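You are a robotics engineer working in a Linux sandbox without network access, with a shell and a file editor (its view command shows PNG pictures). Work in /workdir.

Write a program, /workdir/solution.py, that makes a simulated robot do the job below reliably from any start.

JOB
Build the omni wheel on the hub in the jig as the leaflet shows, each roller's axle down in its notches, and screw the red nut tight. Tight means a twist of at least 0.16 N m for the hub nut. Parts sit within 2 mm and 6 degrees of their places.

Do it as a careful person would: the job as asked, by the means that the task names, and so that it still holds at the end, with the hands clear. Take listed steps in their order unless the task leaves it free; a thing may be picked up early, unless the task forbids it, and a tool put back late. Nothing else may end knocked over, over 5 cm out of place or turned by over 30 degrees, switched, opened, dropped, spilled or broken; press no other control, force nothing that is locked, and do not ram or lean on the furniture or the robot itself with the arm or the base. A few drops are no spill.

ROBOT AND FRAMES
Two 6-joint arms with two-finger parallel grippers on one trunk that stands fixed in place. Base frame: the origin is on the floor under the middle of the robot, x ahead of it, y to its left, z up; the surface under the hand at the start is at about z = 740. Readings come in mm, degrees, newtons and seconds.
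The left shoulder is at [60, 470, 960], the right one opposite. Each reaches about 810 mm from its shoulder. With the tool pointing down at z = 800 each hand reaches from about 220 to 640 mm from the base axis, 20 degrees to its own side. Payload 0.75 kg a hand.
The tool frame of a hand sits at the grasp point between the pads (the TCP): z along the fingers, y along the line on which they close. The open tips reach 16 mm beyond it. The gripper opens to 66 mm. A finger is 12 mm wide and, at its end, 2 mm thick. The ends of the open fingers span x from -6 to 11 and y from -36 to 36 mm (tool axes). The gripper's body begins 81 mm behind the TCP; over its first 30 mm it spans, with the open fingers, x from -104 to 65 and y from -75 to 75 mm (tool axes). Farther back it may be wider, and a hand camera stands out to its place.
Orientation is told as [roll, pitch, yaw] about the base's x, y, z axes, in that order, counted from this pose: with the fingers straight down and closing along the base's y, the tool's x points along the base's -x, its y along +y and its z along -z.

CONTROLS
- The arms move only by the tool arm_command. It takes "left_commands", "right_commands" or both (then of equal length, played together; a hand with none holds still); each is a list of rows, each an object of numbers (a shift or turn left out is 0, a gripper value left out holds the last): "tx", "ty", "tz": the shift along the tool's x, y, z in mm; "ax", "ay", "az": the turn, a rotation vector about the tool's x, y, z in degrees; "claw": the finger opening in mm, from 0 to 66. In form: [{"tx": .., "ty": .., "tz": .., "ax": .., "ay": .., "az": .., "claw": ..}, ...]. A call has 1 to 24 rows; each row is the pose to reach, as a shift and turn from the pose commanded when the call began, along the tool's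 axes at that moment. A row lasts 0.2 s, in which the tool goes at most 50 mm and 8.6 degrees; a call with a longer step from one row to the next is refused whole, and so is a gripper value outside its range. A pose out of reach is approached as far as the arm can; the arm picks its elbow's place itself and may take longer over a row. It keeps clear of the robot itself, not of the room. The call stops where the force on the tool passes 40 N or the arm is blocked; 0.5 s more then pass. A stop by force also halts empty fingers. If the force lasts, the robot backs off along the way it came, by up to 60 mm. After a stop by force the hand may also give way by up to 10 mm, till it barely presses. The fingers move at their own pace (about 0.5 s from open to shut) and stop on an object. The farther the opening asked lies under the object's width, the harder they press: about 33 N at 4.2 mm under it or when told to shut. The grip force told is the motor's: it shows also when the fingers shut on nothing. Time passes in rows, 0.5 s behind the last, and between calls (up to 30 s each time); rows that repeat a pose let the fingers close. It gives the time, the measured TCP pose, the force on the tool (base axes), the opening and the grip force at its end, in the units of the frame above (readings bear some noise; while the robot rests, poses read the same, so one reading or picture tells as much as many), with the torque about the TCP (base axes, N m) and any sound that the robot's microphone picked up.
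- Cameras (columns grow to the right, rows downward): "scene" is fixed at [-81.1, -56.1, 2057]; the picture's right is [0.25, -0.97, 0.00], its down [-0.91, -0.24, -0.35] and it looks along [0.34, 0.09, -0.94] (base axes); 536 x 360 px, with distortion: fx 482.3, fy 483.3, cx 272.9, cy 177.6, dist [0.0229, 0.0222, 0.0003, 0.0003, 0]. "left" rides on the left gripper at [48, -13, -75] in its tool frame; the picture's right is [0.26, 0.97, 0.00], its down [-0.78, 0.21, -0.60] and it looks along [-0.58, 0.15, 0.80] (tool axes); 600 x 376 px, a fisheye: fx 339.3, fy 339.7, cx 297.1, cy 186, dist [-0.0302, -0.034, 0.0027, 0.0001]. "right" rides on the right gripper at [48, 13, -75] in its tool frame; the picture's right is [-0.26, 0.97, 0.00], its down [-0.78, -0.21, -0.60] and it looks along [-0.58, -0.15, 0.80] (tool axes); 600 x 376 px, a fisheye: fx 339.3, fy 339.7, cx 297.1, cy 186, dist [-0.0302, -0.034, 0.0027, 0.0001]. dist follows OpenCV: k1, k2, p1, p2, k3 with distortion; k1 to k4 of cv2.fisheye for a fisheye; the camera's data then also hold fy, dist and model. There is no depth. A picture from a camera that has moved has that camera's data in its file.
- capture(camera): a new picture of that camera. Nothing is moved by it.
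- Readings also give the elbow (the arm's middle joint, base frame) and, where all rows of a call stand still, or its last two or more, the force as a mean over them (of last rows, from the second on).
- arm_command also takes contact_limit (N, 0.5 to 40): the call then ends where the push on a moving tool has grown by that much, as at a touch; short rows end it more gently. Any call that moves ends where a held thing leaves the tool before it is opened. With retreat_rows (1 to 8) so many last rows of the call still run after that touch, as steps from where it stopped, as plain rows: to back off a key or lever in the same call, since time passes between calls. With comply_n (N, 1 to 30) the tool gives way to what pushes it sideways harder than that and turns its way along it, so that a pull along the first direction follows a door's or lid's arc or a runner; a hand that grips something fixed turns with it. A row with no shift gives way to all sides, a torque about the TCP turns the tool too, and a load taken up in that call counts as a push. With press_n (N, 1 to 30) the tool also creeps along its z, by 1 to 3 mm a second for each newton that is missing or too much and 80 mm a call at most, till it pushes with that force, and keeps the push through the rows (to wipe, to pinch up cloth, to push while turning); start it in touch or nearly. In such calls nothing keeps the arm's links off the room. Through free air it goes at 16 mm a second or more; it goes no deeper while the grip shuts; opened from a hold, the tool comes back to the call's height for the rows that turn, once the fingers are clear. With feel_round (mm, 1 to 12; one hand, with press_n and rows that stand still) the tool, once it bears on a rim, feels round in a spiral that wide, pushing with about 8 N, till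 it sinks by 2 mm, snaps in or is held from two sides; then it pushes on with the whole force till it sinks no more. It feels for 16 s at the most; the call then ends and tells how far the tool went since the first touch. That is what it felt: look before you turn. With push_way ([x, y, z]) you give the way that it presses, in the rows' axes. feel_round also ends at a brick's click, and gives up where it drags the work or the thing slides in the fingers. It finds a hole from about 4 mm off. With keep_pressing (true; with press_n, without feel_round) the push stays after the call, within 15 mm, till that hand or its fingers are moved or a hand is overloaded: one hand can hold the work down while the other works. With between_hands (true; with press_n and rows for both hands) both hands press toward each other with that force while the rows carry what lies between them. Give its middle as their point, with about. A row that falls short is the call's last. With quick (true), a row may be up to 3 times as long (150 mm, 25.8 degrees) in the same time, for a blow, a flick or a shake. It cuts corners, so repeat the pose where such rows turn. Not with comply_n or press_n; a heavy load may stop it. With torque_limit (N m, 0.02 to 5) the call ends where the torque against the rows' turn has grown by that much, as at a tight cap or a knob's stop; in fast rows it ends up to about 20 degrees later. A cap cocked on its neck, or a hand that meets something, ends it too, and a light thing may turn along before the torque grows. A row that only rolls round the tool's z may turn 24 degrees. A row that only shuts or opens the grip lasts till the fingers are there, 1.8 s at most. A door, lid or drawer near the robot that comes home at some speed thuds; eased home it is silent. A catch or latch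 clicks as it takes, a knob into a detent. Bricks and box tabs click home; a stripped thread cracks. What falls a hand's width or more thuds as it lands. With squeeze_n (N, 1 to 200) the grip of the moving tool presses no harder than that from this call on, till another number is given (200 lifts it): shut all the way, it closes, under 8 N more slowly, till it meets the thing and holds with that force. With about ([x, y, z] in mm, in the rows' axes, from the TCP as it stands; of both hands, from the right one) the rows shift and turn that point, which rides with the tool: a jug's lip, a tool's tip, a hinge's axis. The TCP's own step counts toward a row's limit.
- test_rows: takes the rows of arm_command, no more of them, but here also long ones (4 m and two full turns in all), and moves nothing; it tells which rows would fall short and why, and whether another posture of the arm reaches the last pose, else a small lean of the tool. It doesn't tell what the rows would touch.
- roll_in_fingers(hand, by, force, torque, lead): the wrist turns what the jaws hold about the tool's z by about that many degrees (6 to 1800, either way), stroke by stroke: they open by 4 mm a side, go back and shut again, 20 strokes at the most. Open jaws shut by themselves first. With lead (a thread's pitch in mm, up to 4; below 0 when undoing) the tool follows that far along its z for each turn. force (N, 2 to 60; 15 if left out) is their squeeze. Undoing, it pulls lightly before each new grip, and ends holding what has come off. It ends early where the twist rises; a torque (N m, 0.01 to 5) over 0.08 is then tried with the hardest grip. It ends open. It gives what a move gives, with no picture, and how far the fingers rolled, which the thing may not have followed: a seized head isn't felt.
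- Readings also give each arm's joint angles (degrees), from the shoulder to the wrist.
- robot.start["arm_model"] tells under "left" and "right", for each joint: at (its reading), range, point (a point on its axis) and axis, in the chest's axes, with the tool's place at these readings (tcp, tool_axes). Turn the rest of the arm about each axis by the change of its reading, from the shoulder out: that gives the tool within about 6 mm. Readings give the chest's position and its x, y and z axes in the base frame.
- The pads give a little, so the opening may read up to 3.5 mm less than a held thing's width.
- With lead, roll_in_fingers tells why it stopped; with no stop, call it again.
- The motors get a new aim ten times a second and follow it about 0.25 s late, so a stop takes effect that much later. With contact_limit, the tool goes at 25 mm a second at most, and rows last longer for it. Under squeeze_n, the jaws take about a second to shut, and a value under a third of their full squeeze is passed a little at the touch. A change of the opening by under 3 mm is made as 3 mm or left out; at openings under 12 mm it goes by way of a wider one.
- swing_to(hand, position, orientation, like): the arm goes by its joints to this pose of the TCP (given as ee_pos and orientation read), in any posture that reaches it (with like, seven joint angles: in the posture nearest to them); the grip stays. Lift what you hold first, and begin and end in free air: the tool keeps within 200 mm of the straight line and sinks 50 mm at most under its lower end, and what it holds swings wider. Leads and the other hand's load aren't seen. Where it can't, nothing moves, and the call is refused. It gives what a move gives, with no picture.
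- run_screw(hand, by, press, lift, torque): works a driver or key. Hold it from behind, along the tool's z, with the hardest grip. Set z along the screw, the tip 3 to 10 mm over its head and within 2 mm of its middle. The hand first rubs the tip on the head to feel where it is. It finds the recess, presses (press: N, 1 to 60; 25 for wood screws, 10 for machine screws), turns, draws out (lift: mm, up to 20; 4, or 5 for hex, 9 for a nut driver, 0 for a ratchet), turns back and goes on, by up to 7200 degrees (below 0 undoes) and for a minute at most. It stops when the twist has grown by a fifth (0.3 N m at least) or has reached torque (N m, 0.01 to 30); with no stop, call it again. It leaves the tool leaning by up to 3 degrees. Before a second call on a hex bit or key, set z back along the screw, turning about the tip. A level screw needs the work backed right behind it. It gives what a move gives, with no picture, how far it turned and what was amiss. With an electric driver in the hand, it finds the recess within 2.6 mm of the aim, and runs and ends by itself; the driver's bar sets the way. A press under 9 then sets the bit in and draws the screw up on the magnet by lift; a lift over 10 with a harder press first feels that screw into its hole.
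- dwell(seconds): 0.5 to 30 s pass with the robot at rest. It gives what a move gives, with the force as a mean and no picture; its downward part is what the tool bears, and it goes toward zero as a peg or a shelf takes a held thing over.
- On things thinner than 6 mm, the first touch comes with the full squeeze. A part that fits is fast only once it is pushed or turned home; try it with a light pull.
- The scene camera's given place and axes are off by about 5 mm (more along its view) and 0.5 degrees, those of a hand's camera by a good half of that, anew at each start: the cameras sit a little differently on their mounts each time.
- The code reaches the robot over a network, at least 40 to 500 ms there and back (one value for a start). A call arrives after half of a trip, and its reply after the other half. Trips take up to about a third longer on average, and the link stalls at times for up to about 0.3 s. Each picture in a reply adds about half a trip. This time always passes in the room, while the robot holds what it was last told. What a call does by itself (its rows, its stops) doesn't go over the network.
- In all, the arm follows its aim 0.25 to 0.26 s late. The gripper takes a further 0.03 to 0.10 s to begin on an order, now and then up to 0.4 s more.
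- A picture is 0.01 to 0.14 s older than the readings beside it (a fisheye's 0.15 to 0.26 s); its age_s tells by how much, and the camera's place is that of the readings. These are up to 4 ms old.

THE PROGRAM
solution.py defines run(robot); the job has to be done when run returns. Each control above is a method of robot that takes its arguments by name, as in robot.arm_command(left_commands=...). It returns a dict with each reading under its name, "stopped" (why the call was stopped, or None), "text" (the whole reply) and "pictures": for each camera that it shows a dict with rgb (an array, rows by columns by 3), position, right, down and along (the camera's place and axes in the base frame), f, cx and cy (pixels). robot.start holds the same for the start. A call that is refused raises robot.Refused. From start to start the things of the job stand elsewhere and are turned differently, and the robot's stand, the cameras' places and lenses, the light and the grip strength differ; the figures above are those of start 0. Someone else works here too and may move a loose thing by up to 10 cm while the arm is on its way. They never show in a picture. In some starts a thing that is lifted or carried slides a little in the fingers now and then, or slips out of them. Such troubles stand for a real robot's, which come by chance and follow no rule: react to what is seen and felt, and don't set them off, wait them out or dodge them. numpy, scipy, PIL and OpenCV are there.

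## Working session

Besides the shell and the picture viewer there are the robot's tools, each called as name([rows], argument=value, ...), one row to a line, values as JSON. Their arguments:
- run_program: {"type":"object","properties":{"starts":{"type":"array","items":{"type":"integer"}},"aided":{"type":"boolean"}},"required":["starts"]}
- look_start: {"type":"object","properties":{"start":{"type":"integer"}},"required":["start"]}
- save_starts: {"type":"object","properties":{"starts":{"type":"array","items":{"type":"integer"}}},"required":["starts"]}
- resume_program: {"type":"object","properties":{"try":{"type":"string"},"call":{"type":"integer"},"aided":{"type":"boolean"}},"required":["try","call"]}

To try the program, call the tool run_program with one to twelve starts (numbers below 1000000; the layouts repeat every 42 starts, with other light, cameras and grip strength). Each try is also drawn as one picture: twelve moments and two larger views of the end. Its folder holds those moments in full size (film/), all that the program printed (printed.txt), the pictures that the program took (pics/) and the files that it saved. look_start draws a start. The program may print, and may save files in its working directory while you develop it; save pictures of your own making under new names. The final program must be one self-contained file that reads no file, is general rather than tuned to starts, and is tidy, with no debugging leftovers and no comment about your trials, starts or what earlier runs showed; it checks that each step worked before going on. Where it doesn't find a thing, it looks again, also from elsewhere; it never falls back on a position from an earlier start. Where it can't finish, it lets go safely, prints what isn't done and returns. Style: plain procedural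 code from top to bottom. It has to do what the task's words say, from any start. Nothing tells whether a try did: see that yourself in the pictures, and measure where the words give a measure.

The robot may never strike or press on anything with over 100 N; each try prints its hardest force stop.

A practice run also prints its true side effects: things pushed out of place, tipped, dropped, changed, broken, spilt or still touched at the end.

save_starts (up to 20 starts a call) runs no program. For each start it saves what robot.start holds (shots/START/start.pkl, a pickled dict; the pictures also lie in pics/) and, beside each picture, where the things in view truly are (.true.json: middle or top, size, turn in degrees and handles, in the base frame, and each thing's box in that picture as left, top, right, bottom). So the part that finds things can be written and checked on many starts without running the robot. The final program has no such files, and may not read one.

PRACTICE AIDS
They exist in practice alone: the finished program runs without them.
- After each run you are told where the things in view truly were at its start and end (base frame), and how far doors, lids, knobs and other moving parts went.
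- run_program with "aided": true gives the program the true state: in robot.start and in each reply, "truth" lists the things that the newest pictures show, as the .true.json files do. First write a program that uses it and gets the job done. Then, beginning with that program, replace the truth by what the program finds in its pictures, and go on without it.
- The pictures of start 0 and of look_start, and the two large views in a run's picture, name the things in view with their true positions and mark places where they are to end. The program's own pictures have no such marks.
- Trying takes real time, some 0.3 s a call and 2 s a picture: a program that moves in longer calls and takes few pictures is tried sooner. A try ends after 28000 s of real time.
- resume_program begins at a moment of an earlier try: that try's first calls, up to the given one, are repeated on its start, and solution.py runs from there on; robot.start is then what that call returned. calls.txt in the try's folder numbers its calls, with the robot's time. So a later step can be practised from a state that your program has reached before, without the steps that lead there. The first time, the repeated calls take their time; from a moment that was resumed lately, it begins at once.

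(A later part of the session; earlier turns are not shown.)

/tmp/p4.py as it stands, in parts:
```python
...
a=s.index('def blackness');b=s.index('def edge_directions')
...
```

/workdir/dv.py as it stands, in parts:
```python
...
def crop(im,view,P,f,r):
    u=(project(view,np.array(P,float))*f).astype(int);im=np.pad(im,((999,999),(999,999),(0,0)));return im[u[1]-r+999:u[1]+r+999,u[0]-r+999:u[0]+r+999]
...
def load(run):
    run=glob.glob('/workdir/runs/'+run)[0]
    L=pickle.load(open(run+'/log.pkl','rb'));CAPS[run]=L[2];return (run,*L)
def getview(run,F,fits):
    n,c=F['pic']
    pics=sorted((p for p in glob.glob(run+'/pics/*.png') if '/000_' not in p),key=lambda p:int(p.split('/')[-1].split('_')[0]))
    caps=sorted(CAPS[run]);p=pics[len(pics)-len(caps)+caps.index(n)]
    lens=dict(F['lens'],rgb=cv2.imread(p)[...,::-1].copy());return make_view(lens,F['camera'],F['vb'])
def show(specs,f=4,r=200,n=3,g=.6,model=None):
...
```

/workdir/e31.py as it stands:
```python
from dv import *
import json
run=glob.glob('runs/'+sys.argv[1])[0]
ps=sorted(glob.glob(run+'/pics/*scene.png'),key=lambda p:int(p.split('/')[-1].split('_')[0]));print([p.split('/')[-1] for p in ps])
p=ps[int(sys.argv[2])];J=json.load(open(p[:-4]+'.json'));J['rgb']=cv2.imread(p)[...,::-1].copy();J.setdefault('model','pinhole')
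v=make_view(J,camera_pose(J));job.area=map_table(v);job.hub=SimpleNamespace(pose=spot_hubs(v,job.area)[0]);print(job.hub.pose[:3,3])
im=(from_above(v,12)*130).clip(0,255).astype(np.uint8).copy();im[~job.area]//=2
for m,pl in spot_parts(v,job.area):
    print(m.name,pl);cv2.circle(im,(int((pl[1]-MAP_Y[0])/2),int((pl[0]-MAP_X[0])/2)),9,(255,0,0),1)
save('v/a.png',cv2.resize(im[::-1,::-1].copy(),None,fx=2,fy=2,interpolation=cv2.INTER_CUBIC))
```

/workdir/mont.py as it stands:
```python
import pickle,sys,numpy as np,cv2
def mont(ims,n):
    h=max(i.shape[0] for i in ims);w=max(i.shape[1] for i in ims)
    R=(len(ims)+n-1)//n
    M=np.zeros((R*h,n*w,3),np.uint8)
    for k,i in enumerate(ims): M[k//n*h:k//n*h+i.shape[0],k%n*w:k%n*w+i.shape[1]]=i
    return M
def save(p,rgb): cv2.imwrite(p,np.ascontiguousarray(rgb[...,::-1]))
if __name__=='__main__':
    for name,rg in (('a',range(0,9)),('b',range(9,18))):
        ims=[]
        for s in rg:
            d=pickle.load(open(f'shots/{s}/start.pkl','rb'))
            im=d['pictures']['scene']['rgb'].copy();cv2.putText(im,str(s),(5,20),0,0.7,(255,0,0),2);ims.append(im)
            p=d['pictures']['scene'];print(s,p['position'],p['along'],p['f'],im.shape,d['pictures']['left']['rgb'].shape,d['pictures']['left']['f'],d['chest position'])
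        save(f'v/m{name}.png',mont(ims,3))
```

```bash
cd /workdir && grep -n "checkpoint 9" -A60 runs/031_start8/log.txt | cut -c1-200 | head -90
```

```text
571: 340   404 === checkpoint 9
572- 340   404 locate roller
573- 340   404  examine roller[212. 110. 752.] 50
574- 342   410   travel left <[230.5 110.  814.6] y-0.0 t15.0> err [ 2.3 -2.1  1.1] [-0.5 -0.4  0.3] j [-60.  40.  87. -15.  62. 124.] True
575- 343   410   fit roller #343 30 0.48 d [  5.3  -1.  -16.4] own [  4.4  -3.1 -16.4] rot [-2.5 -0.   0.2]
576- 343   410   fit roller #343 27 0.44 d [-1.7 -0.6 -1. ] own [-1.8 -0.1 -1. ] rot [-1.1 -0.   3.1]
577- 343   410   fit roller #343 21 0.33 d [ -4.6  -0.3 -10.5] own [ -4.6  -0.3 -10.5] rot [ 0.2 -0.4  4. ]
578- 343   410   fit roller #343 27 0.44 d [-3.2  0.1 -0.6] own [-3.1  0.9 -0.6] rot [0.4 0.  0.4]
579- 343   410   fit roller #343 29 0.47 d [-2.6 -2.3 -5. ] own [ 0.8  3.6 -4.9] rot [-0.1  0.   2.9]
580- 343   410   fit roller #343 26 0.42 d [-6.2 -4.6 -9.9] own [ 2.3  7.8 -9.5] rot [-0.9 -0.   5.7]
581- 343   410   fit roller #343 13 0.21 d [ 1.5 -2.5 -6.2] own [-2.3 -1.5 -6.3] rot [  0.1  -0.  -12.2]
582- 343   410   fit roller #343 27 0.44 d [-1.7 -0.6 -1. ] own [-1.8 -0.1 -1. ] rot [-1.1 -0.   3.1]
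583- 343   410   fit roller #343 21 0.33 d [ -4.6  -0.3 -10.5] own [ -4.6  -0.3 -10.5] rot [ 0.2 -0.4  4. ]
584- 343   410   fit roller #343 27 0.44 d [-3.2  0.1 -0.6] own [-3.1  0.9 -0.6] rot [0.4 0.  0.4]
585- 343   410   fit roller #343 29 0.47 d [-2.6 -2.3 -5. ] own [ 0.8  3.6 -4.9] rot [-0.1  0.   2.9]
586- 343   410   fit roller #343 26 0.42 d [-6.2 -4.6 -9.9] own [ 2.3  7.8 -9.5] rot [-0.9 -0.   5.7]
587- 343   410   fit roller #343 13 0.21 d [ 1.5 -2.5 -6.2] own [-2.3 -1.5 -6.3] rot [  0.1  -0.  -12.2]
588- 343   410  -> False
589- 343   410  survey
590- 345   420   travel left <[ 185.3  602.6 1008.8] y-139.1 t2.3> err [0.4 0.  1.6] [ 0.1 -0.2 -0.1] j [ 45. -25. 120.  -0.  85.   0.] True
591- 346   420  examine roller[208. -76. 752.] 75
592- 348   429   travel right <[237.1 -70.  837.5] y-0.5 t15.0> err [ 1.6 -0.6  1.3] [ 0.2 -0.4  0.1] j [  63.   40.   81.   10.   68. -127.] True
593- 349   429   fit roller #349 28 0.45 d [  0.5 -18.4   6. ] own [  0.5 -18.4   6. ] rot [-0.1  0.   0.7]
594- 349   429   fit roller #349 28 0.44 d [ 8.1 12.4 12.5] own [ 8.3 12.3 12.5] rot [-0.1  0.  -0.2]
595- 349   429   fit roller #349 27 0.44 d [3.9 0.6 6. ] own [4.  0.6 6. ] rot [ 0.   0.  -0.5]
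596- 349   429   fit roller #349 28 0.45 d [-1.4 -0.2 -2. ] own [-1.4 -0.2 -2. ] rot [-0.1  0.   0. ]
597- 349   429   fit roller #349 19 0.30 d [ -7.5  -2.3 -12.3] own [ -2.2   7.5 -12.3] rot [ 0.5  0.  -2.9]
598- 349   429   fit roller #349 15 0.24 d [ 0.   4.  -3.7] own [ 4.  -0.1 -3.7] rot [ 0.2 -0.  -1.9]
599- 349   429   fit roller #349 20 0.32 d [ -5.4  -9.4 -11.7] own [ -8.3   7.1 -11.7] rot [ 0.7 -0.  -0.6]
600- 349   429   fit roller #349 30 0.47 d [ 8.2 12.6 12.5] own [ 8.4 12.4 12.5] rot [-0.5  0.  -0.4]
601- 349   429   fit roller #349 28 0.45 d [3.8 0.5 5.9] own [3.8 0.5 5.9] rot [-0.1  0.  -0. ]
602- 349   429   fit roller #349 29 0.47 d [-1.3 -0.3 -2.1] own [-1.3 -0.3 -2.1] rot [-0.   0.   0.7]
603- 349   429   fit roller #349 16 0.26 d [ -6.8  -2.6 -11.2] own [ -2.5   6.8 -11.2] rot [ 1.  -0.   2.5]
604- 349   429   fit roller #349 15 0.24 d [ 0.   4.  -3.7] own [ 4.  -0.1 -3.7] rot [ 0.2 -0.  -1.9]
605- 349   429   fit roller #349 13 0.21 d [-1.4  7.4 -6.5] own [ 7.4  1.3 -6.5] rot [ 0.9 -0.   0.8]
606- 349   429  -> False
607- 349   429  survey
608- 351   439   travel right <[ 194.  -579.5 1006.9] y129.7 t1.6> err [ 1.6 -0.5  2.7] [-0.1 -0.3  0.1] j [-45. -25. 119.   0.  85.  -0.] True
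609- 352   439  examine roller[ 208. -176.  752.] 50
610- 355   454   travel right <[ 231.9 -176.   812.8] y-0.0 t20.0> err [ 0.  -1.2  0.1] [-0.4 -0.1 -0.2] j [  52.   30.  106.   17.   57. -144.] True
611- 356   454   fit roller #356 29 0.47 d [-2.7 18.1 -7.5] own [-2.7 18.1 -7.5] rot [ 0.4 -0.  -1.5]
612- 356   454   fit roller #356 29 0.47 d [ 0.6 -0.1  0.7] own [ 0.6 -0.1  0.7] rot [ 0.4 -0.  -0.4]
613- 356   454   fit roller #356 29 0.47 d [-5.5  2.  -7.1] own [-5.6  1.8 -7.1] rot [ 0.4 -0.  -0.4]
614- 356   454   fit roller #356 28 0.45 d [ 1.6 -2.8 -0.3] own [ 1.7 -2.7 -0.3] rot [-0.4 -0.   1. ]
615- 356   454   fit roller #356 14 0.22 d [-2.8  3.8 -7.1] own [ 1.7  4.3 -7.1] rot [-0.2 -0.   2. ]
616- 356   454   fit roller #356 13 0.21 d [-10.    2.9 -15.9] own [  4.3   9.4 -16. ] rot [0.7 0.3 3.1]
617- 356   454   fit roller #356 13 0.21 d [ 5.3 -4.9 -0.3] own [-6.8 -2.3 -0.3] rot [-0.7 -0.   6.2]
618- 356   454   fit roller #356 30 0.48 d [ 0.6 -0.1  0.7] own [ 0.6 -0.1  0.7] rot [ 0.5 -0.  -0.5]
619- 356   454   fit roller #356 28 0.45 d [-5.6  2.  -7.2] own [-5.7  1.8 -7.3] rot [ 0.4 -0.  -0.5]
620- 356   454   fit roller #356 26 0.42 d [ 1.9 -3.1  0.1] own [ 2.  -3.1  0.1] rot [-1.1 -0.   1.5]
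621- 356   454   fit roller #356 17 0.27 d [-5.   8.9 -9.5] own [10.   1.8 -9.5] rot [-0.3  0.1  3.6]
622- 356   454   fit roller #356 15 0.24 d [ 0.9 -2.3 -4.1] own [-2.5  0.3 -4.1] rot [ 0.4  0.  -0.8]
623- 356   454   fit roller #356 11 0.18 d [7.  1.9 2.5] own [-1.7 -7.   2.6] rot [ 0.1  0.  14. ]
624- 356   454  -> False
625- 356   454  survey
626- 359   470   travel right <[ 194.  -579.5 1006.9] y129.7 t1.6> err [ 1.4 -0.2  3.9] [-0.2 -0.3  0.3] j [-45. -25. 119.   0.  85.  -0.] True
627- 360   470  examine roller[ 208. -124.  752.] 75
628- 363   483   travel right <[ 237.1 -118.   837.5] y-0.5 t15.0> err [0.5 1.2 0.9] [-0.  -0.3 -0.1] j [  60.   34.   92.   10.   64. -130.] True
629- 364   483   fit roller #364 29 0.47 d [  1.8 -15.9   7.7] own [  1.8 -15.9   7.7] rot [-0.1 -0.  -1.8]
630- 364   483   fit roller #364 26 0.41 d [ 3.2 -2.3  5.6] own [ 2.8 -2.8  5.6] rot [-0.2  0.   1.7]
631- 364   483   fit roller #364 29 0.47 d [4.8 0.6 7.4] own [4.8 0.8 7.4] rot [ 0.  -0.  -0.1]
```

```bash
cd /workdir && grep -n "checkpoint 9" -A50 runs/031_start18/log.txt | cut -c1-200 | head -70
```

```text
598: 366   441 === checkpoint 9
599- 366   441 locate roller
600- 366   441  examine roller[ 192. -196.  752.] 50
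601- 368   450   travel left <[ 172.4  590.3 1010.5] y-127.1 t4.6> err [1.8 0.5 2.7] [ 0.4 -0.1  0.2] j [ 44. -25. 119.   0.  85.  -1.] True
602- 371   464   travel right <[ 220.2 -188.9  810.5] y-1.5 t25.0> err [ 1.1 -0.6 -0.3] [ 0.  -0.4 -0.1] j [  49.   34.  102.   19.   64. -142.] True
603- 372   464   fit roller #372 30 0.48 d [ -4.5 -17.3 -16.8] own [ -4.5 -17.3 -16.8] rot [ 0.   0.  -0.4]
604- 372   464   fit roller #372 28 0.45 d [5.1 4.  3.8] own [5.  4.1 3.8] rot [ 0.2  0.  -0.8]
605- 372   464   fit roller #372 26 0.42 d [-1.9  2.6 -4.1] own [-1.9  2.6 -4.1] rot [ 0.2 -0.  -1.1]
606- 372   464   fit roller #372 24 0.39 d [ -7.8  -9.1 -10.7] own [ -7.7  -9.1 -10.7] rot [-0.1  0.  -0.6]
607- 372   464   fit roller #372 16 0.26 d [4.7 3.3 2.6] own [ 0.5 -5.8  2.6] rot [-1.6 -0.  36. ]
608- 372   464   fit roller #372 15 0.24 d [-4.2  6.6 -4.5] own [ 3.6  6.9 -4.5] rot [ 0.4 -0.  -7.2]
609- 372   464   fit roller #372 9 0.15 d [5.2 4.1 4.2] own [ 6.2 -2.4  4.2] rot [ -0.3   0.  -23.1]
610- 372   464   fit roller #372 34 0.55 d [-7.4 -0.5 -8.3] own [-7.4 -0.6 -8.3] rot [-0.1  0.  -0. ]
611- 372   464   fit roller #372 28 0.45 d [-1.2 -3.2 -3.2] own [-1.2 -3.2 -3.2] rot [ 0.3 -0.  -1.7]
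612- 372   464   fit roller #372 29 0.47 d [ -8.3  -4.  -11.2] own [ -8.3  -4.1 -11.2] rot [ 0.9 -0.1 -3.1]
613- 372   464   fit roller #372 15 0.24 d [4.8 4.2 0.5] own [ 6.  -2.1  0.5] rot [-0.7  0.  -7.5]
614- 372   464   fit roller #372 14 0.23 d [-5.4 -1.9 -4.8] own [ 1.   5.7 -4.8] rot [-0.5 -0.  12.1]
615- 372   464   fit roller #372 13 0.21 d [-5.9  4.4 -5.4] own [ 2.1  7.  -5.4] rot [ 0.3 -0.  -4.7]
616- 372   464  -> False
617- 372   464  survey
618- 375   479   travel right <[ 179.  -587.4 1006.6] y135.7 t3.6> err [ 0.5 -1.9  1.8] [-0.1 -0.3  0.2] j [-45. -25. 120.   0.  85.  -1.] True
619- 376   479  examine roller[192. -56. 752.] 75
620- 378   489   travel right <[221.1 -50.  837.5] y-0.5 t15.0> err [-0.  -2.4  0.1] [-0.3  0.1  0.2] j [  63.   43.   76.   15.   69. -124.] True
621- 379   489   fit roller #379 30 0.48 d [  4.9 -31.9   5.7] own [  4.9 -31.9   5.7] rot [-0.6  0.   0.2]
622- 379   489   fit roller #379 30 0.48 d [ 8.4  2.1 13. ] own [ 8.4  2.  13. ] rot [-0.6  0.   0.2]
623- 379   489   fit roller #379 29 0.47 d [3.5 4.5 5.3] own [3.5 4.4 5.4] rot [-0.2 -0.   0.4]
624- 379   489   fit roller #379 29 0.47 d [-1.4 -0.5 -2.1] own [-1.4 -0.5 -2.1] rot [-0.1 -0.  -0.3]
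625- 379   489   fit roller #379 16 0.26 d [ -6.4  -5.  -10.8] own [ -5.    6.5 -10.7] rot [ 0.7 -0.   1.9]
626- 379   489   fit roller #379 14 0.22 d [-4.6 -7.3 -9.8] own [-6.4  5.9 -9.7] rot [0.1 0.  2. ]
627- 379   489   fit roller #379 14 0.23 d [-0.6 -3.  -5.7] own [-3.  -0.4 -5.7] rot [0.1 0.1 2.7]
628- 379   489   fit roller #379 29 0.47 d [ 8.8  2.5 13.5] own [ 8.8  2.3 13.5] rot [-0.3 -0.   0. ]
629- 379   489   fit roller #379 28 0.45 d [3.5 4.2 5.4] own [3.5 4.2 5.5] rot [ 0.  -0.  -0.1]
630- 379   489   fit roller #379 28 0.45 d [-1.7 -0.5 -2.5] own [-1.7 -0.4 -2.5] rot [-0.6  0.  -0.1]
631- 379   489   fit roller #379 15 0.23 d [ -6.6  -5.4 -11. ] own [ -5.4   6.8 -10.9] rot [ 0.6 -0.1  0.8]
632- 379   489   fit roller #379 15 0.24 d [2.9 4.9 0.1] own [ 4.3 -3.8  0.1] rot [ 0.3 -0.   1.6]
633- 379   489   fit roller #379 13 0.21 d [ 0.   0.3 -5. ] own [ 0.3  0.2 -5. ] rot [-0.3  0.  -3.4]
634- 379   489  -> False
635- 379   489  survey
636- 381   498   travel right <[ 179.  -587.4 1006.6] y135.7 t3.6> err [ 0.4 -1.8  2.5] [-0.2 -0.4  0. ] j [-45. -25. 120.   0.  85.  -0.] True
637- 382   498  examine roller[ 194. -144.  752.] 50
638- 385   512   travel right <[ 222.2 -136.9  810.5] y-1.5 t25.0> err [-0.1 -2.9 -2. ] [-0.3 -0.2 -0.1] j [  54.   40.   92.   20.   67. -137.] True
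639- 386   512   fit roller #386 29 0.45 d [ -9.3  -0.2 -18.6] own [  9.    2.1 -18.6] rot [-0.4 -0.   8.8]
640- 386   512   fit roller #386 22 0.34 d [ 3.1 -7.   1.3] own [-2.3  7.3  1.4] rot [ 1.  -0.   0.4]
641- 386   512   fit roller #386 28 0.44 d [ 1.4 -4.2 -1. ] own [-1.7  4.2 -1. ] rot [-0.4 -0.   1.5]
642- 386   512   fit roller #386 24 0.38 d [-3.3 -1.9 -6.5] own [ 3.2  2.1 -6.5] rot [ 0.2 -0.   0.4]
643- 386   512   fit roller #386 13 0.21 d [ 2.4 -1.8 -2.2] own [ 0.2  3.1 -2.2] rot [  0.6  -0.  -10. ]
644- 386   512   fit roller #386 12 0.19 d [ 2.7 -4.1 -1.7] own [ 1.9  4.5 -1.7] rot [  1.1  -0.  -24.8]
645- 386   512   fit roller #386 14 0.23 d [ 5.7 -1.6 11.2] own [ 4.   4.3 11.2] rot [0.2 0.  6.7]
646- 386   512   fit roller #386 31 0.48 d [ -9.3   0.2 -10.1] own [  9.3   0.4 -10.1] rot [0.5 0.  0.8]
647- 386   512   fit roller #386 26 0.41 d [ 1.6 -3.9 -0.8] own [-1.9  3.8 -0.7] rot [0.1 0.  1.7]
648- 386   512   fit roller #386 26 0.41 d [-3.2 -1.4 -6.4] own [ 3.1  1.6 -6.4] rot [ 0.  -0.  -0.3]
```

```bash
cd /workdir && python3 - <<'E'
from dv import *
show([('031_start8',343),('031_start8',349),('031_start18',372),('031_start18',379)],f=1,r=0,n=2,g=.6)
E
cp v/a.png v/b.png; grep -n "examine" runs/031_start8/log.txt runs/031_start18/log.txt | cut -c1-100 | tail -50; python3 e31.py 031_start8 -1
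```

```text
runs/031_start8/log.txt:22:  19    47  examine notched plate[ 296. -238.  740.] 80
runs/031_start8/log.txt:86:  66   109  examine roller[372. 378. 752.] 50
runs/031_start8/log.txt:150: 103   156  examine roller[542. 176. 752.] 50
runs/031_start8/log.txt:213: 137   191  examine roller[474. 262. 761.] 50
runs/031_start8/log.txt:372: 231   289  examine roller[308. 116. 752.] 50
runs/031_start8/log.txt:449: 270   336  examine roller[378. 212. 761.] 50
runs/031_start8/log.txt:512: 306   370  examine roller[292.  50. 752.] 50
runs/031_start8/log.txt:573: 340   404  examine roller[212. 110. 752.] 50
runs/031_start8/log.txt:591: 346   420  examine roller[208. -76. 752.] 75
runs/031_start8/log.txt:609: 352   439  examine roller[ 208. -176.  752.] 50
runs/031_start8/log.txt:627: 360   470  examine roller[ 208. -124.  752.] 75
runs/031_start8/log.txt:645: 368   496  examine roller[208. -14. 752.] 50
runs/031_start8/log.txt:663: 374   515  examine roller[212. 110. 752.] 75
runs/031_start8/log.txt:681: 380   534  examine roller[208. -76. 752.] 50
runs/031_start8/log.txt:699: 386   554  examine roller[ 208. -176.  752.] 75
runs/031_start8/log.txt:717: 394   586  examine roller[ 208. -122.  752.] 50
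runs/031_start8/log.txt:735: 402   616  examine roller[208. -14. 752.] 75
runs/031_start8/log.txt:753: 408   636  examine roller[212. 110. 752.] 50
runs/031_start8/log.txt:771: 414   655  examine roller[ 208. -176.  752.] 75
runs/031_start8/log.txt:789: 422   687  examine roller[208. -78. 752.] 50
runs/031_start8/log.txt:807: 428   707  examine roller[ 208. -122.  752.] 75
runs/031_start18/log.txt:21:  18    47  examine notched plate[ 256. -246.  740.] 80
runs/031_start18/log.txt:84:  62   103  examine roller[424. 102. 752.] 50
runs/031_start18/log.txt:121:  90   157  examine roller[292. -23. 752.] 50
runs/031_start18/log.txt:188: 127   192  examine roller[404. -50. 752.] 50
runs/031_start18/log.txt:391: 248   313  examine roller[270. 304. 752.] 50
runs/031_start18/log.txt:458: 289   360  examine roller[522. 186. 752.] 50
runs/031_start18/log.txt:476: 294   370  examine roller[300. 114. 752.] 75
runs/031_start18/log.txt:600: 366   441  examine roller[ 192. -196.  752.] 50
runs/031_start18/log.txt:619: 376   479  examine roller[192. -56. 752.] 75
runs/031_start18/log.txt:637: 382   498  examine roller[ 194. -144.  752.] 50
runs/031_start18/log.txt:655: 390   526  examine roller[522. 186. 752.] 75
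runs/031_start18/log.txt:673: 396   542  examine roller[ 192. -196.  752.] 50
runs/031_start18/log.txt:691: 404   572  examine roller[192. -56. 752.] 75
runs/031_start18/log.txt:709: 410   591  examine roller[ 194. -144.  752.] 50
runs/031_start18/log.txt:727: 418   619  examine roller[522. 186. 752.] 75
runs/031_start18/log.txt:745: 424   634  examine roller[ 192. -196.  752.] 50
runs/031_start18/log.txt:763: 432   665  examine roller[192. -56. 752.] 75
runs/031_start18/log.txt:781: 438   684  examine roller[ 194. -144.  752.] 50
runs/031_start18/log.txt:801: 449   722  examine roller[550. 106. 752.] 75
runs/031_start18/log.txt:821: 457   742  examine roller[ 302. -256.  752.] 50
runs/031_start18/log.txt:830: 468   775  examine roller[442. 348. 752.] 75
['000_scene.png', '004_scene.png', '025_scene.png', '026_scene.png', '269_scene.png', '385_scene.png', '391_scene.png', '400_scene.png', '409_scene.png', '415_scene.png', '421_scene.png', '427_scene.png', '436_scene.png', '444_scene.png', '450_scene.png', '456_scene.png', '464_scene.png', '470_scene.png']
[ 547.31 -611.69  740.  ]
nut [ 450. -376.  740.]
nut [ 452. -328.  740.]
nut [ 612. -538.  740.]
roller [ 446. -476.  752.]
roller [ 448. -430.  752.]
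roller [ 644. -378.  752.]
roller [ 644. -330.  752.]
roller [ 644. -358.  752.]
roller [ 536. -314.  752.]
roller [ 598. -368.  752.]
roller [ 598. -346.  752.]
roller [ 204. -552.  752.]
roller [ 632. -314.  752.]
roller [ 558. -550.  752.]
```

View /workdir/v/b.png

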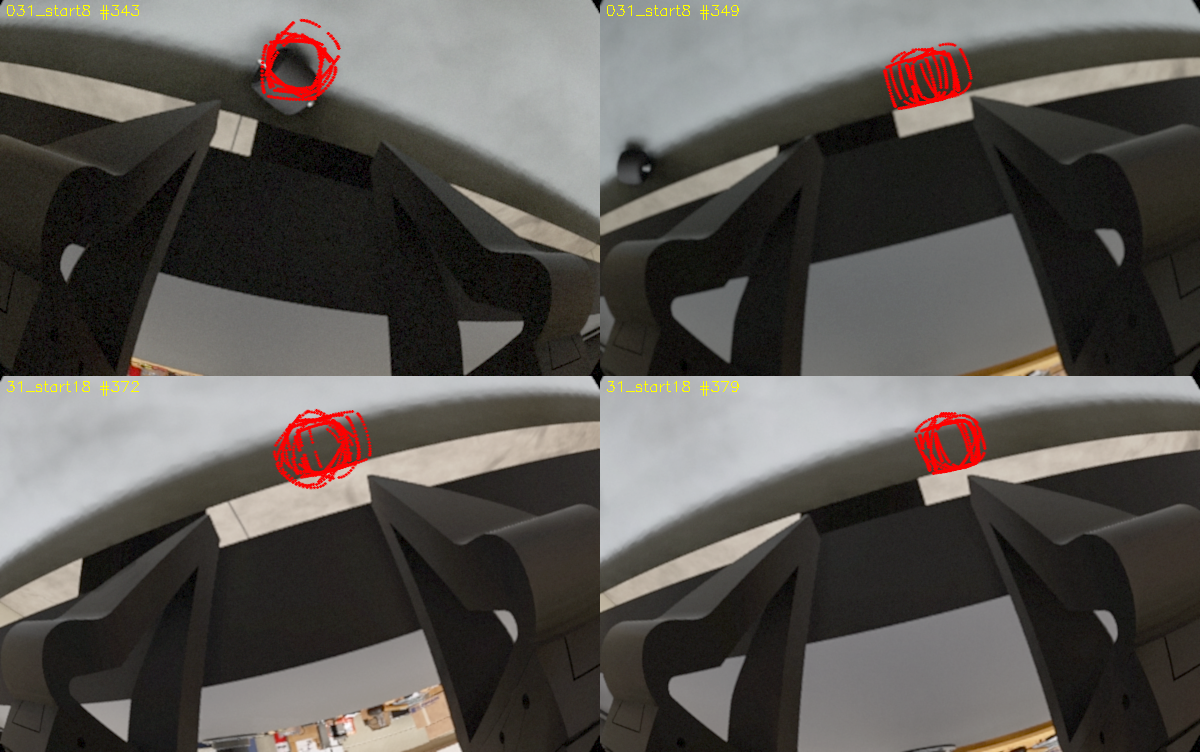

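View /workdir/v/a.png

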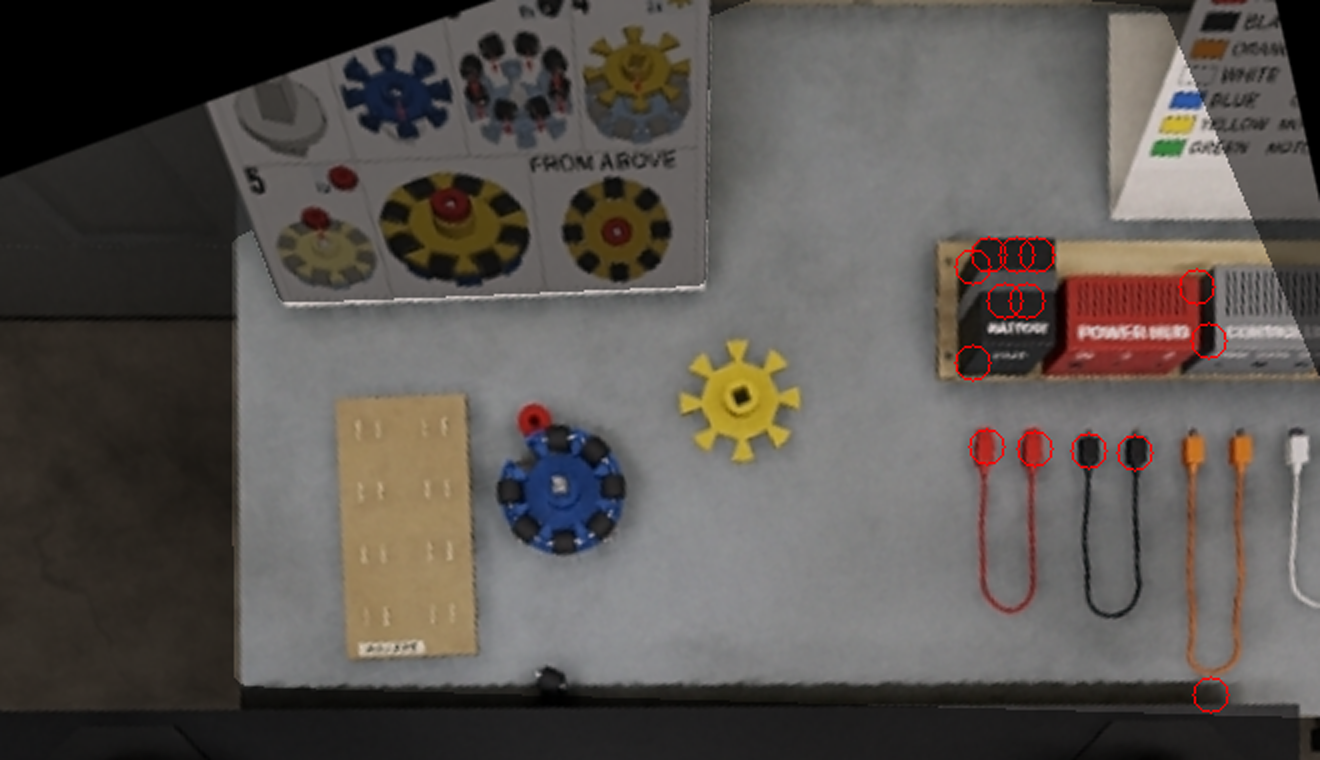

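```bash
cd /workdir && sed -n '458,475p;655,672p' runs/031_start18/log.txt | cut -c1-160; cat > e40.py <<'E'
from dv import *
ims=[]
for run,ks in (('031_start8',(343,377,411)),('031_start18',(291,393,421))):
    r,fits,_,T=load(run)
    for k in ks:
        F=[F for F in fits if F['pic'][0]==k][0];v=getview(r,F,fits)
        im=cv2.resize(((v.rgb/255.)**.55*255).astype(np.uint8),None,fx=4,fy=4,interpolation=cv2.INTER_CUBIC)
        ims.append(crop(im,v,F['guess'][:3,3],4,220).copy())
        print(k,[ (t.get('name'),t.get('middle') or t.get('top'),t.get('turn')) for t in T[k] if 'roller' in t.get('name','')][:9])
save('v/a.png',mont(ims,3))
E
python3 e40.py
```

```text
 289   360  examine roller[522. 186. 752.] 50
 290   363   travel left <[515.6 189.7 816.9] y150.0 t5.0> err [ 1.7 -0.6  0.6] [-0.2 -0.1  0.4] j [-33.  56.  57.   4.  63.   5.] True
 291   363   fit roller #291 24 0.39 d [-7.9 -3.6  7. ] own [2.6 8.3 7. ] rot [ 2.3 -0.2 -5.2]
 291   363   fit roller #291 22 0.35 d [-4.1  2.4 11.1] own [ 4.5  2.3 11. ] rot [1.7 0.  2.8]
 291   363   fit roller #291 25 0.40 d [-1.9  0.4  3.6] own [1.7 1.2 3.5] rot [ 1.5 -0.  -4.3]
 291   363   fit roller #291 26 0.42 d [ 0.5 -0.3 -1.5] own [-0.6 -0.3 -1.5] rot [ 2.2 -0.6 -0.1]
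 291   363   fit roller #291 22 0.35 d [-2.7 -1.9 -0.8] own [ 3.2 -0.7 -0.8] rot [2.3 0.  2.1]
 291   363   fit roller #291 24 0.39 d [-0.8  3.2 -0.4] own [-2.7 -2.  -0.3] rot [1.3 0.  2.1]
 291   363   fit roller #291 26 0.42 d [ 2.2  1.9 -8.1] own [-2.6  0.9 -8.1] rot [1.6 0.  2.2]
 291   363   fit roller #291 23 0.37 d [-3.2  3.1 10.4] own [ 4.5  0.4 10.3] rot [ 0.3 -0.4  1.9]
 291   363   fit roller #291 23 0.37 d [-2.   0.5  4. ] own [1.8 1.1 3.9] rot [ 1.1 -0.  -4.9]
 291   363   fit roller #291 22 0.35 d [-0.5 -0.2  0.3] own [0.1 0.5 0.2] rot [ 2.3 -0.6 -3.4]
 291   363   fit roller #291 22 0.35 d [-2.7 -1.9 -0.7] own [ 3.2 -0.8 -0.7] rot [2.2 0.  1.5]
 291   363   fit roller #291 23 0.37 d [-0.2  3.1 -1.3] own [-2.7 -1.5 -1.2] rot [1.9 0.  1.7]
 291   363   fit roller #291 24 0.39 d [ 2.4  1.9 -8.6] own [-2.7  1.1 -8.6] rot [0.9 0.  3.2]
 291   363  -> False
 291   363  survey
 293   370   travel left <[ 173.5  590.7 1011.8] y-125.5 t4.2> err [0.9 1.1 4.7] [ 0.4 -0.1  0. ] j [ 45. -25. 119.   0.  86.  -0.] True
 390   526  examine roller[522. 186. 752.] 75
 392   534   travel left <[509.4 193.3 841.4] y150.0 t5.0> err [-2.5 -0.3 -1.2] [0.3 0.8 0.1] j [-33.  53.  58.   4.  67.   4.] True
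 393   534   fit roller #393 27 0.44 d [-9.1 -4.5  6. ] own [ 0.6 10.1  6. ] rot [1.8 0.  4.3]
 393   534   fit roller #393 28 0.45 d [-3.7  1.4  8.6] own [3.6 1.9 8.6] rot [ 1.2 -0.  -1.7]
 393   534   fit roller #393 27 0.44 d [-1.8  1.   4.9] own [1.8 1.1 4.9] rot [2.3 0.  1.1]
 393   534   fit roller #393 28 0.45 d [ 1.1 -0.5 -2.9] own [-1.  -0.7 -2.9] rot [2.  0.  1.2]
 393   534   fit roller #393 30 0.48 d [-1.9  4.4  4.5] own [-3.1 -3.4  4.6] rot [ 0.8 -0.   0. ]
 393   534   fit roller #393 31 0.50 d [ 1.1  3.  -3.4] own [-3.2 -0.4 -3.3] rot [ 0.9 -0.   0. ]
 393   534   fit roller #393 18 0.29 d [-5.3  3.8 13.2] own [ 5.  -3.8 13.4] rot [ -2.9   0.  -10.2]
 393   534   fit roller #393 28 0.45 d [-4.   1.9 10.1] own [ 4.2  1.9 10.1] rot [ 1.7 -0.  -4.9]
 393   534   fit roller #393 25 0.40 d [-1.9  1.   5.2] own [1.9 1.2 5.1] rot [2.6 0.  0.5]
 393   534   fit roller #393 25 0.40 d [ 0.9 -0.3 -2.3] own [-0.8 -0.6 -2.3] rot [2.6 0.  0.1]
 393   534   fit roller #393 27 0.44 d [-1.1  4.1  3. ] own [-3.2 -2.7  3.1] rot [0.9 0.  1.6]
 393   534   fit roller #393 27 0.44 d [ 1.9  2.7 -4.9] own [-3.3  0.4 -4.9] rot [1.2 0.  0.7]
 393   534   fit roller #393 19 0.31 d [-3.7  2.4 10. ] own [ 3.5 -2.4 10. ] rot [-2.1  0.  -7.1]
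 393   534  -> False
 393   534  survey
 395   542   travel left <[ 172.4  590.3 1010.5] y-127.1 t4.6> err [1.1 1.8 1.3] [ 0.2 -0.2  0.2] j [ 45. -25. 120.   0.  85.  -0.] True
343 [('rubber roller', None, None), ('rubber roller', None, None), ('rubber roller', None, None), ('rubber roller', None, None), ('rubber roller', None, None), ('rubber roller', None, None), ('rubber roller', None, None), ('rubber roller', None, None)]
377 [('rubber roller', None, None), ('rubber roller', None, None), ('rubber roller', None, None), ('rubber roller', None, None), ('rubber roller', None, None), ('rubber roller', None, None), ('rubber roller', None, None), ('rubber roller', None, None)]
411 [('rubber roller', None, None), ('rubber roller', None, None), ('rubber roller', None, None), ('rubber roller', None, None), ('rubber roller', None, None), ('rubber roller', None, None), ('rubber roller', None, None), ('rubber roller', None, None)]
291 [('rubber roller', None, None), ('rubber roller', None, None), ('rubber roller', None, None), ('rubber roller', None, None), ('rubber roller', None, None), ('rubber roller', None, None), ('rubber roller', None, None), ('rubber roller', None, None)]
393 [('rubber roller', None, None), ('rubber roller', None, None), ('rubber roller', None, None), ('rubber roller', None, None), ('rubber roller', None, None), ('rubber roller', None, None), ('rubber roller', None, None), ('rubber roller', None, None)]
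421 [('rubber roller', None, None), ('rubber roller', None, None), ('rubber roller', None, None), ('rubber roller', None, None), ('rubber roller', None, None), ('rubber roller', None, None), ('rubber roller', None, None), ('rubber roller', None, None)]
```

View /workdir/v/a.png

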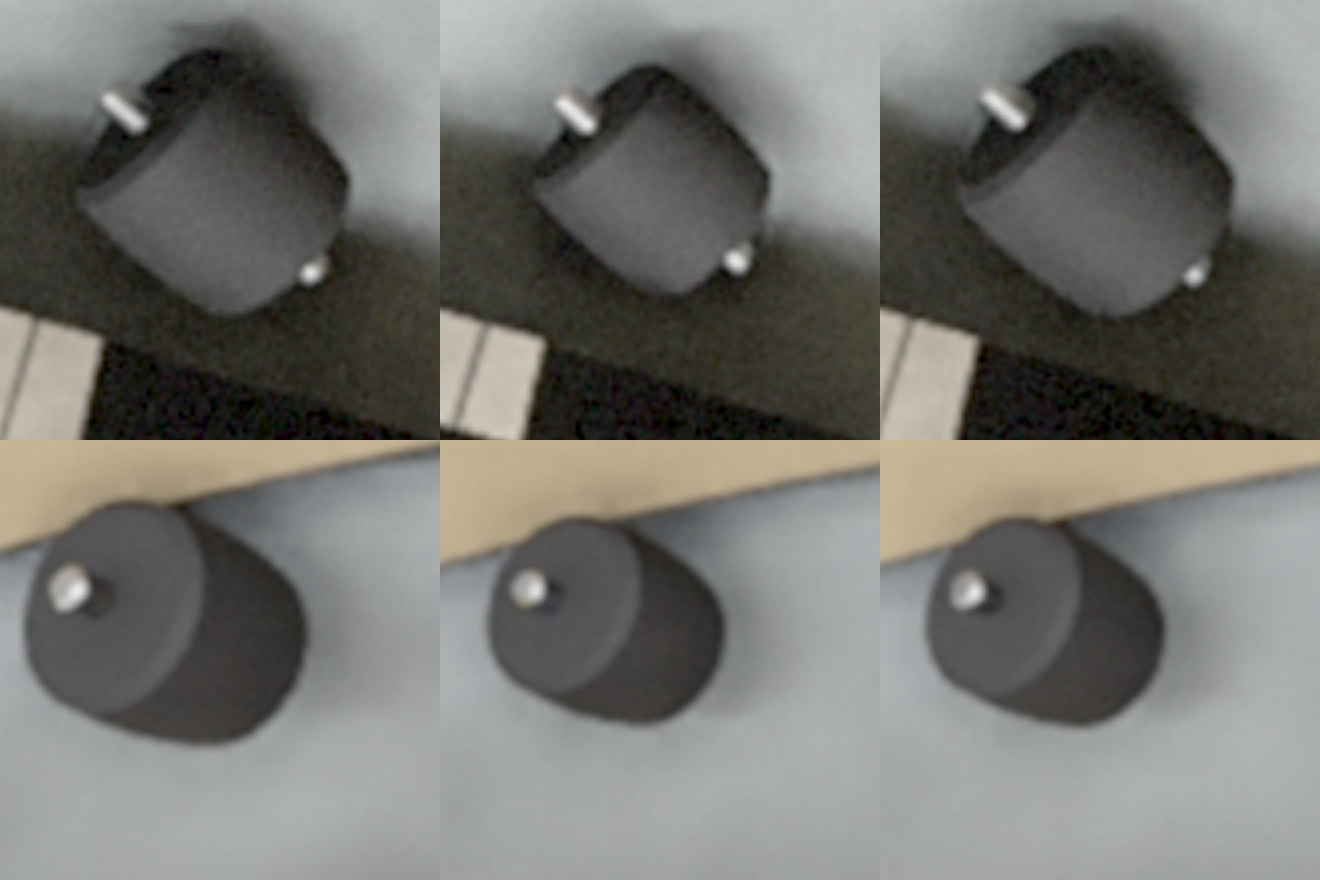

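```bash
cd /workdir && cat e27.py e36.py; python3 - <<'E'
import json,glob,pickle
for s in range(32):
    f=glob.glob(f'shots/{s}/pics/*scene*.true.json') or glob.glob(f'shots/{s}/*scene*.true.json')
    T=json.load(open(f[0]))
    T=T if isinstance(T,list) else T.get('things',T)
    r=[t for t in T if 'roller' in t.get('name','')]
    if s==18: print(r[0])
    key=[k for k in r[0] if k in('middle','centre','center','position','pos')][0]
    print(s,len(r),[round(t[key][2]) for t in r])
E
```

```text
from dv import *
rows=[]
for r in sorted(glob.glob('runs/02[2-5]*')):
    if not glob.glob(r+'/log.pkl'): continue
    run,fits,moves,truth=load(r[5:])
    try: hub=[t for n in sorted(truth) if truth[n] for t in truth[n] if t['name']=='wheel hub'][0]['centre'];off=np.array(hub[:2])-[F for F in fits if F['model']=='hub'][0]['guess'][:2,3]
    except: continue
    for F in fits:
        if F['doubt'][0]!=15 or F['model']!='roller' or F['guess'][2,3]>765 or F['count']<10: continue
        T=[t for t in truth[F['pic'][0]] or [] if t['name']=='rubber roller' and t['centre'][2]<770]
        c=np.array([t['centre'][:2] for t in T]).reshape(-1,2)
        D=norm(c-F['pose'][:2,3]-off,axis=1);d=D.min() if len(c) else 999
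        v=getview(run,F,fits);B=F['blockers']
        ye=lambda p:(np.degrees(np.arctan2(p[1,0],p[0,0]))-T[D.argmin()]['yaw']+90)%180-90 if d<22 else 0
        s=confirm_roller(v,SimpleNamespace(**F),F['guess'][2,3],B)
        rows.append((run[-11:],F['pic'][0],d,F['share'],F['pose'][2,3]-F['guess'][2,3],ye(F['pose']),axle_contrast(v,F['pose'],B),axle_contrast(v,turned(F['pose'],UP*90),B),s.share,s.pose[2,3]-F['guess'][2,3],ye(s.pose),axle_contrast(v,s.pose,B)))
A=np.array([r[2:] for r in rows]);g=(A[:,0]<22)&(A[:,1]>.9)
print(g.sum());print(np.percentile(A[g],[0,2,10,50,90,98,100],axis=0))
for r in rows:
    if (r[2]<22 and (min(r[3],r[8])<.8 or max(abs(r[5]),abs(r[10]))>12)) or (r[2]>=22 and r[8]>.6): print(r[:2],np.array(r[2:]))
from t6 import *
run,fits,moves,truth=load('029_start8')
for k in (361,363,365,373,379,383,389,391,393):
    F=[F for F in fits if F['pic'][0]==k and F['model']=='roller'][0];v=getview(run,F,fits);B=F['blockers']
    s=confirm_roller(v,SimpleNamespace(**F),F['guess'][2,3],B)
    print(k,s.count,np.array([s.share,axle_contrast(v,s.pose,B),blackness(v,s.pose,B)]),s.pose[:3,3],round(np.degrees(np.arctan2(s.pose[1,0],s.pose[0,0]))%180))
out=[]
for s in range(32):
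    setup(s);job.hub=g(HUB)[0]
    for t in job.things:
        if t.pose[0,3]<275: out.append((s,t.model.name,t.pose[:2,3],round(pick_cost(t),1),round(min(grasp_options(h,t,t.pose,t.model.grasps).costs.min() for h in HANDS),1)))
for o in out: print(*o)
0 8 [752, 752, 752, 752, 752, 761, 752, 752]
1 8 [752, 752, 761, 752, 752, 752, 752, 752]
2 8 [752, 752, 752, 752, 752, 752, 752, 761]
3 8 [752, 752, 752, 761, 752, 752, 752, 761]
4 8 [761, 752, 752, 752, 752, 752, 752, 752]
5 8 [752, 752, 761, 752, 752, 752, 761, 752]
6 8 [752, 752, 752, 752, 752, 752, 752, 761]
7 8 [752, 752, 761, 752, 752, 752, 761, 752]
8 8 [761, 752, 761, 752, 752, 752, 752, 752]
9 8 [752, 752, 752, 752, 752, 752, 752, 752]
10 8 [752, 752, 752, 752, 761, 752, 752, 752]
11 8 [752, 752, 752, 752, 752, 752, 761, 761]
12 8 [753, 752, 752, 752, 752, 752, 752, 752]
13 8 [752, 752, 752, 752, 752, 752, 761, 752]
14 8 [752, 752, 752, 752, 752, 752, 752, 752]
15 8 [752, 752, 761, 752, 752, 752, 752, 752]
16 8 [752, 752, 752, 761, 752, 752, 752, 752]
17 8 [752, 752, 752, 752, 752, 752, 752, 752]
{'name': 'rubber roller', 'centre': [427.0, 96.0, 752.0], 'size': [24.0, 33.0, 24.0], 'yaw': -115.0, 'tilt': 0, 'foot_top_z': [740.0, 764.0]}
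18 8 [752, 752, 752, 752, 752, 752, 761, 755]
19 8 [752, 752, 761, 761, 752, 752, 761, 752]
20 8 [752, 752, 752, 752, 752, 761, 761, 752]
21 8 [752, 752, 752, 752, 752, 752, 752, 752]
22 8 [752, 752, 752, 752, 752, 752, 761, 752]
23 8 [752, 752, 752, 752, 752, 752, 752, 752]
24 8 [752, 752, 752, 752, 752, 752, 752, 752]
25 8 [754, 761, 752, 752, 752, 752, 752, 752]
26 8 [752, 752, 752, 752, 752, 761, 752, 752]
27 8 [752, 752, 761, 752, 752, 752, 761, 752]
28 8 [752, 752, 752, 752, 761, 752, 752, 761]
29 7 [752, 752, 761, 752, 752, 752, 761]
30 8 [755, 752, 752, 752, 752, 752, 752, 752]
31 8 [752, 752, 761, 761, 752, 752, 752, 752]
```

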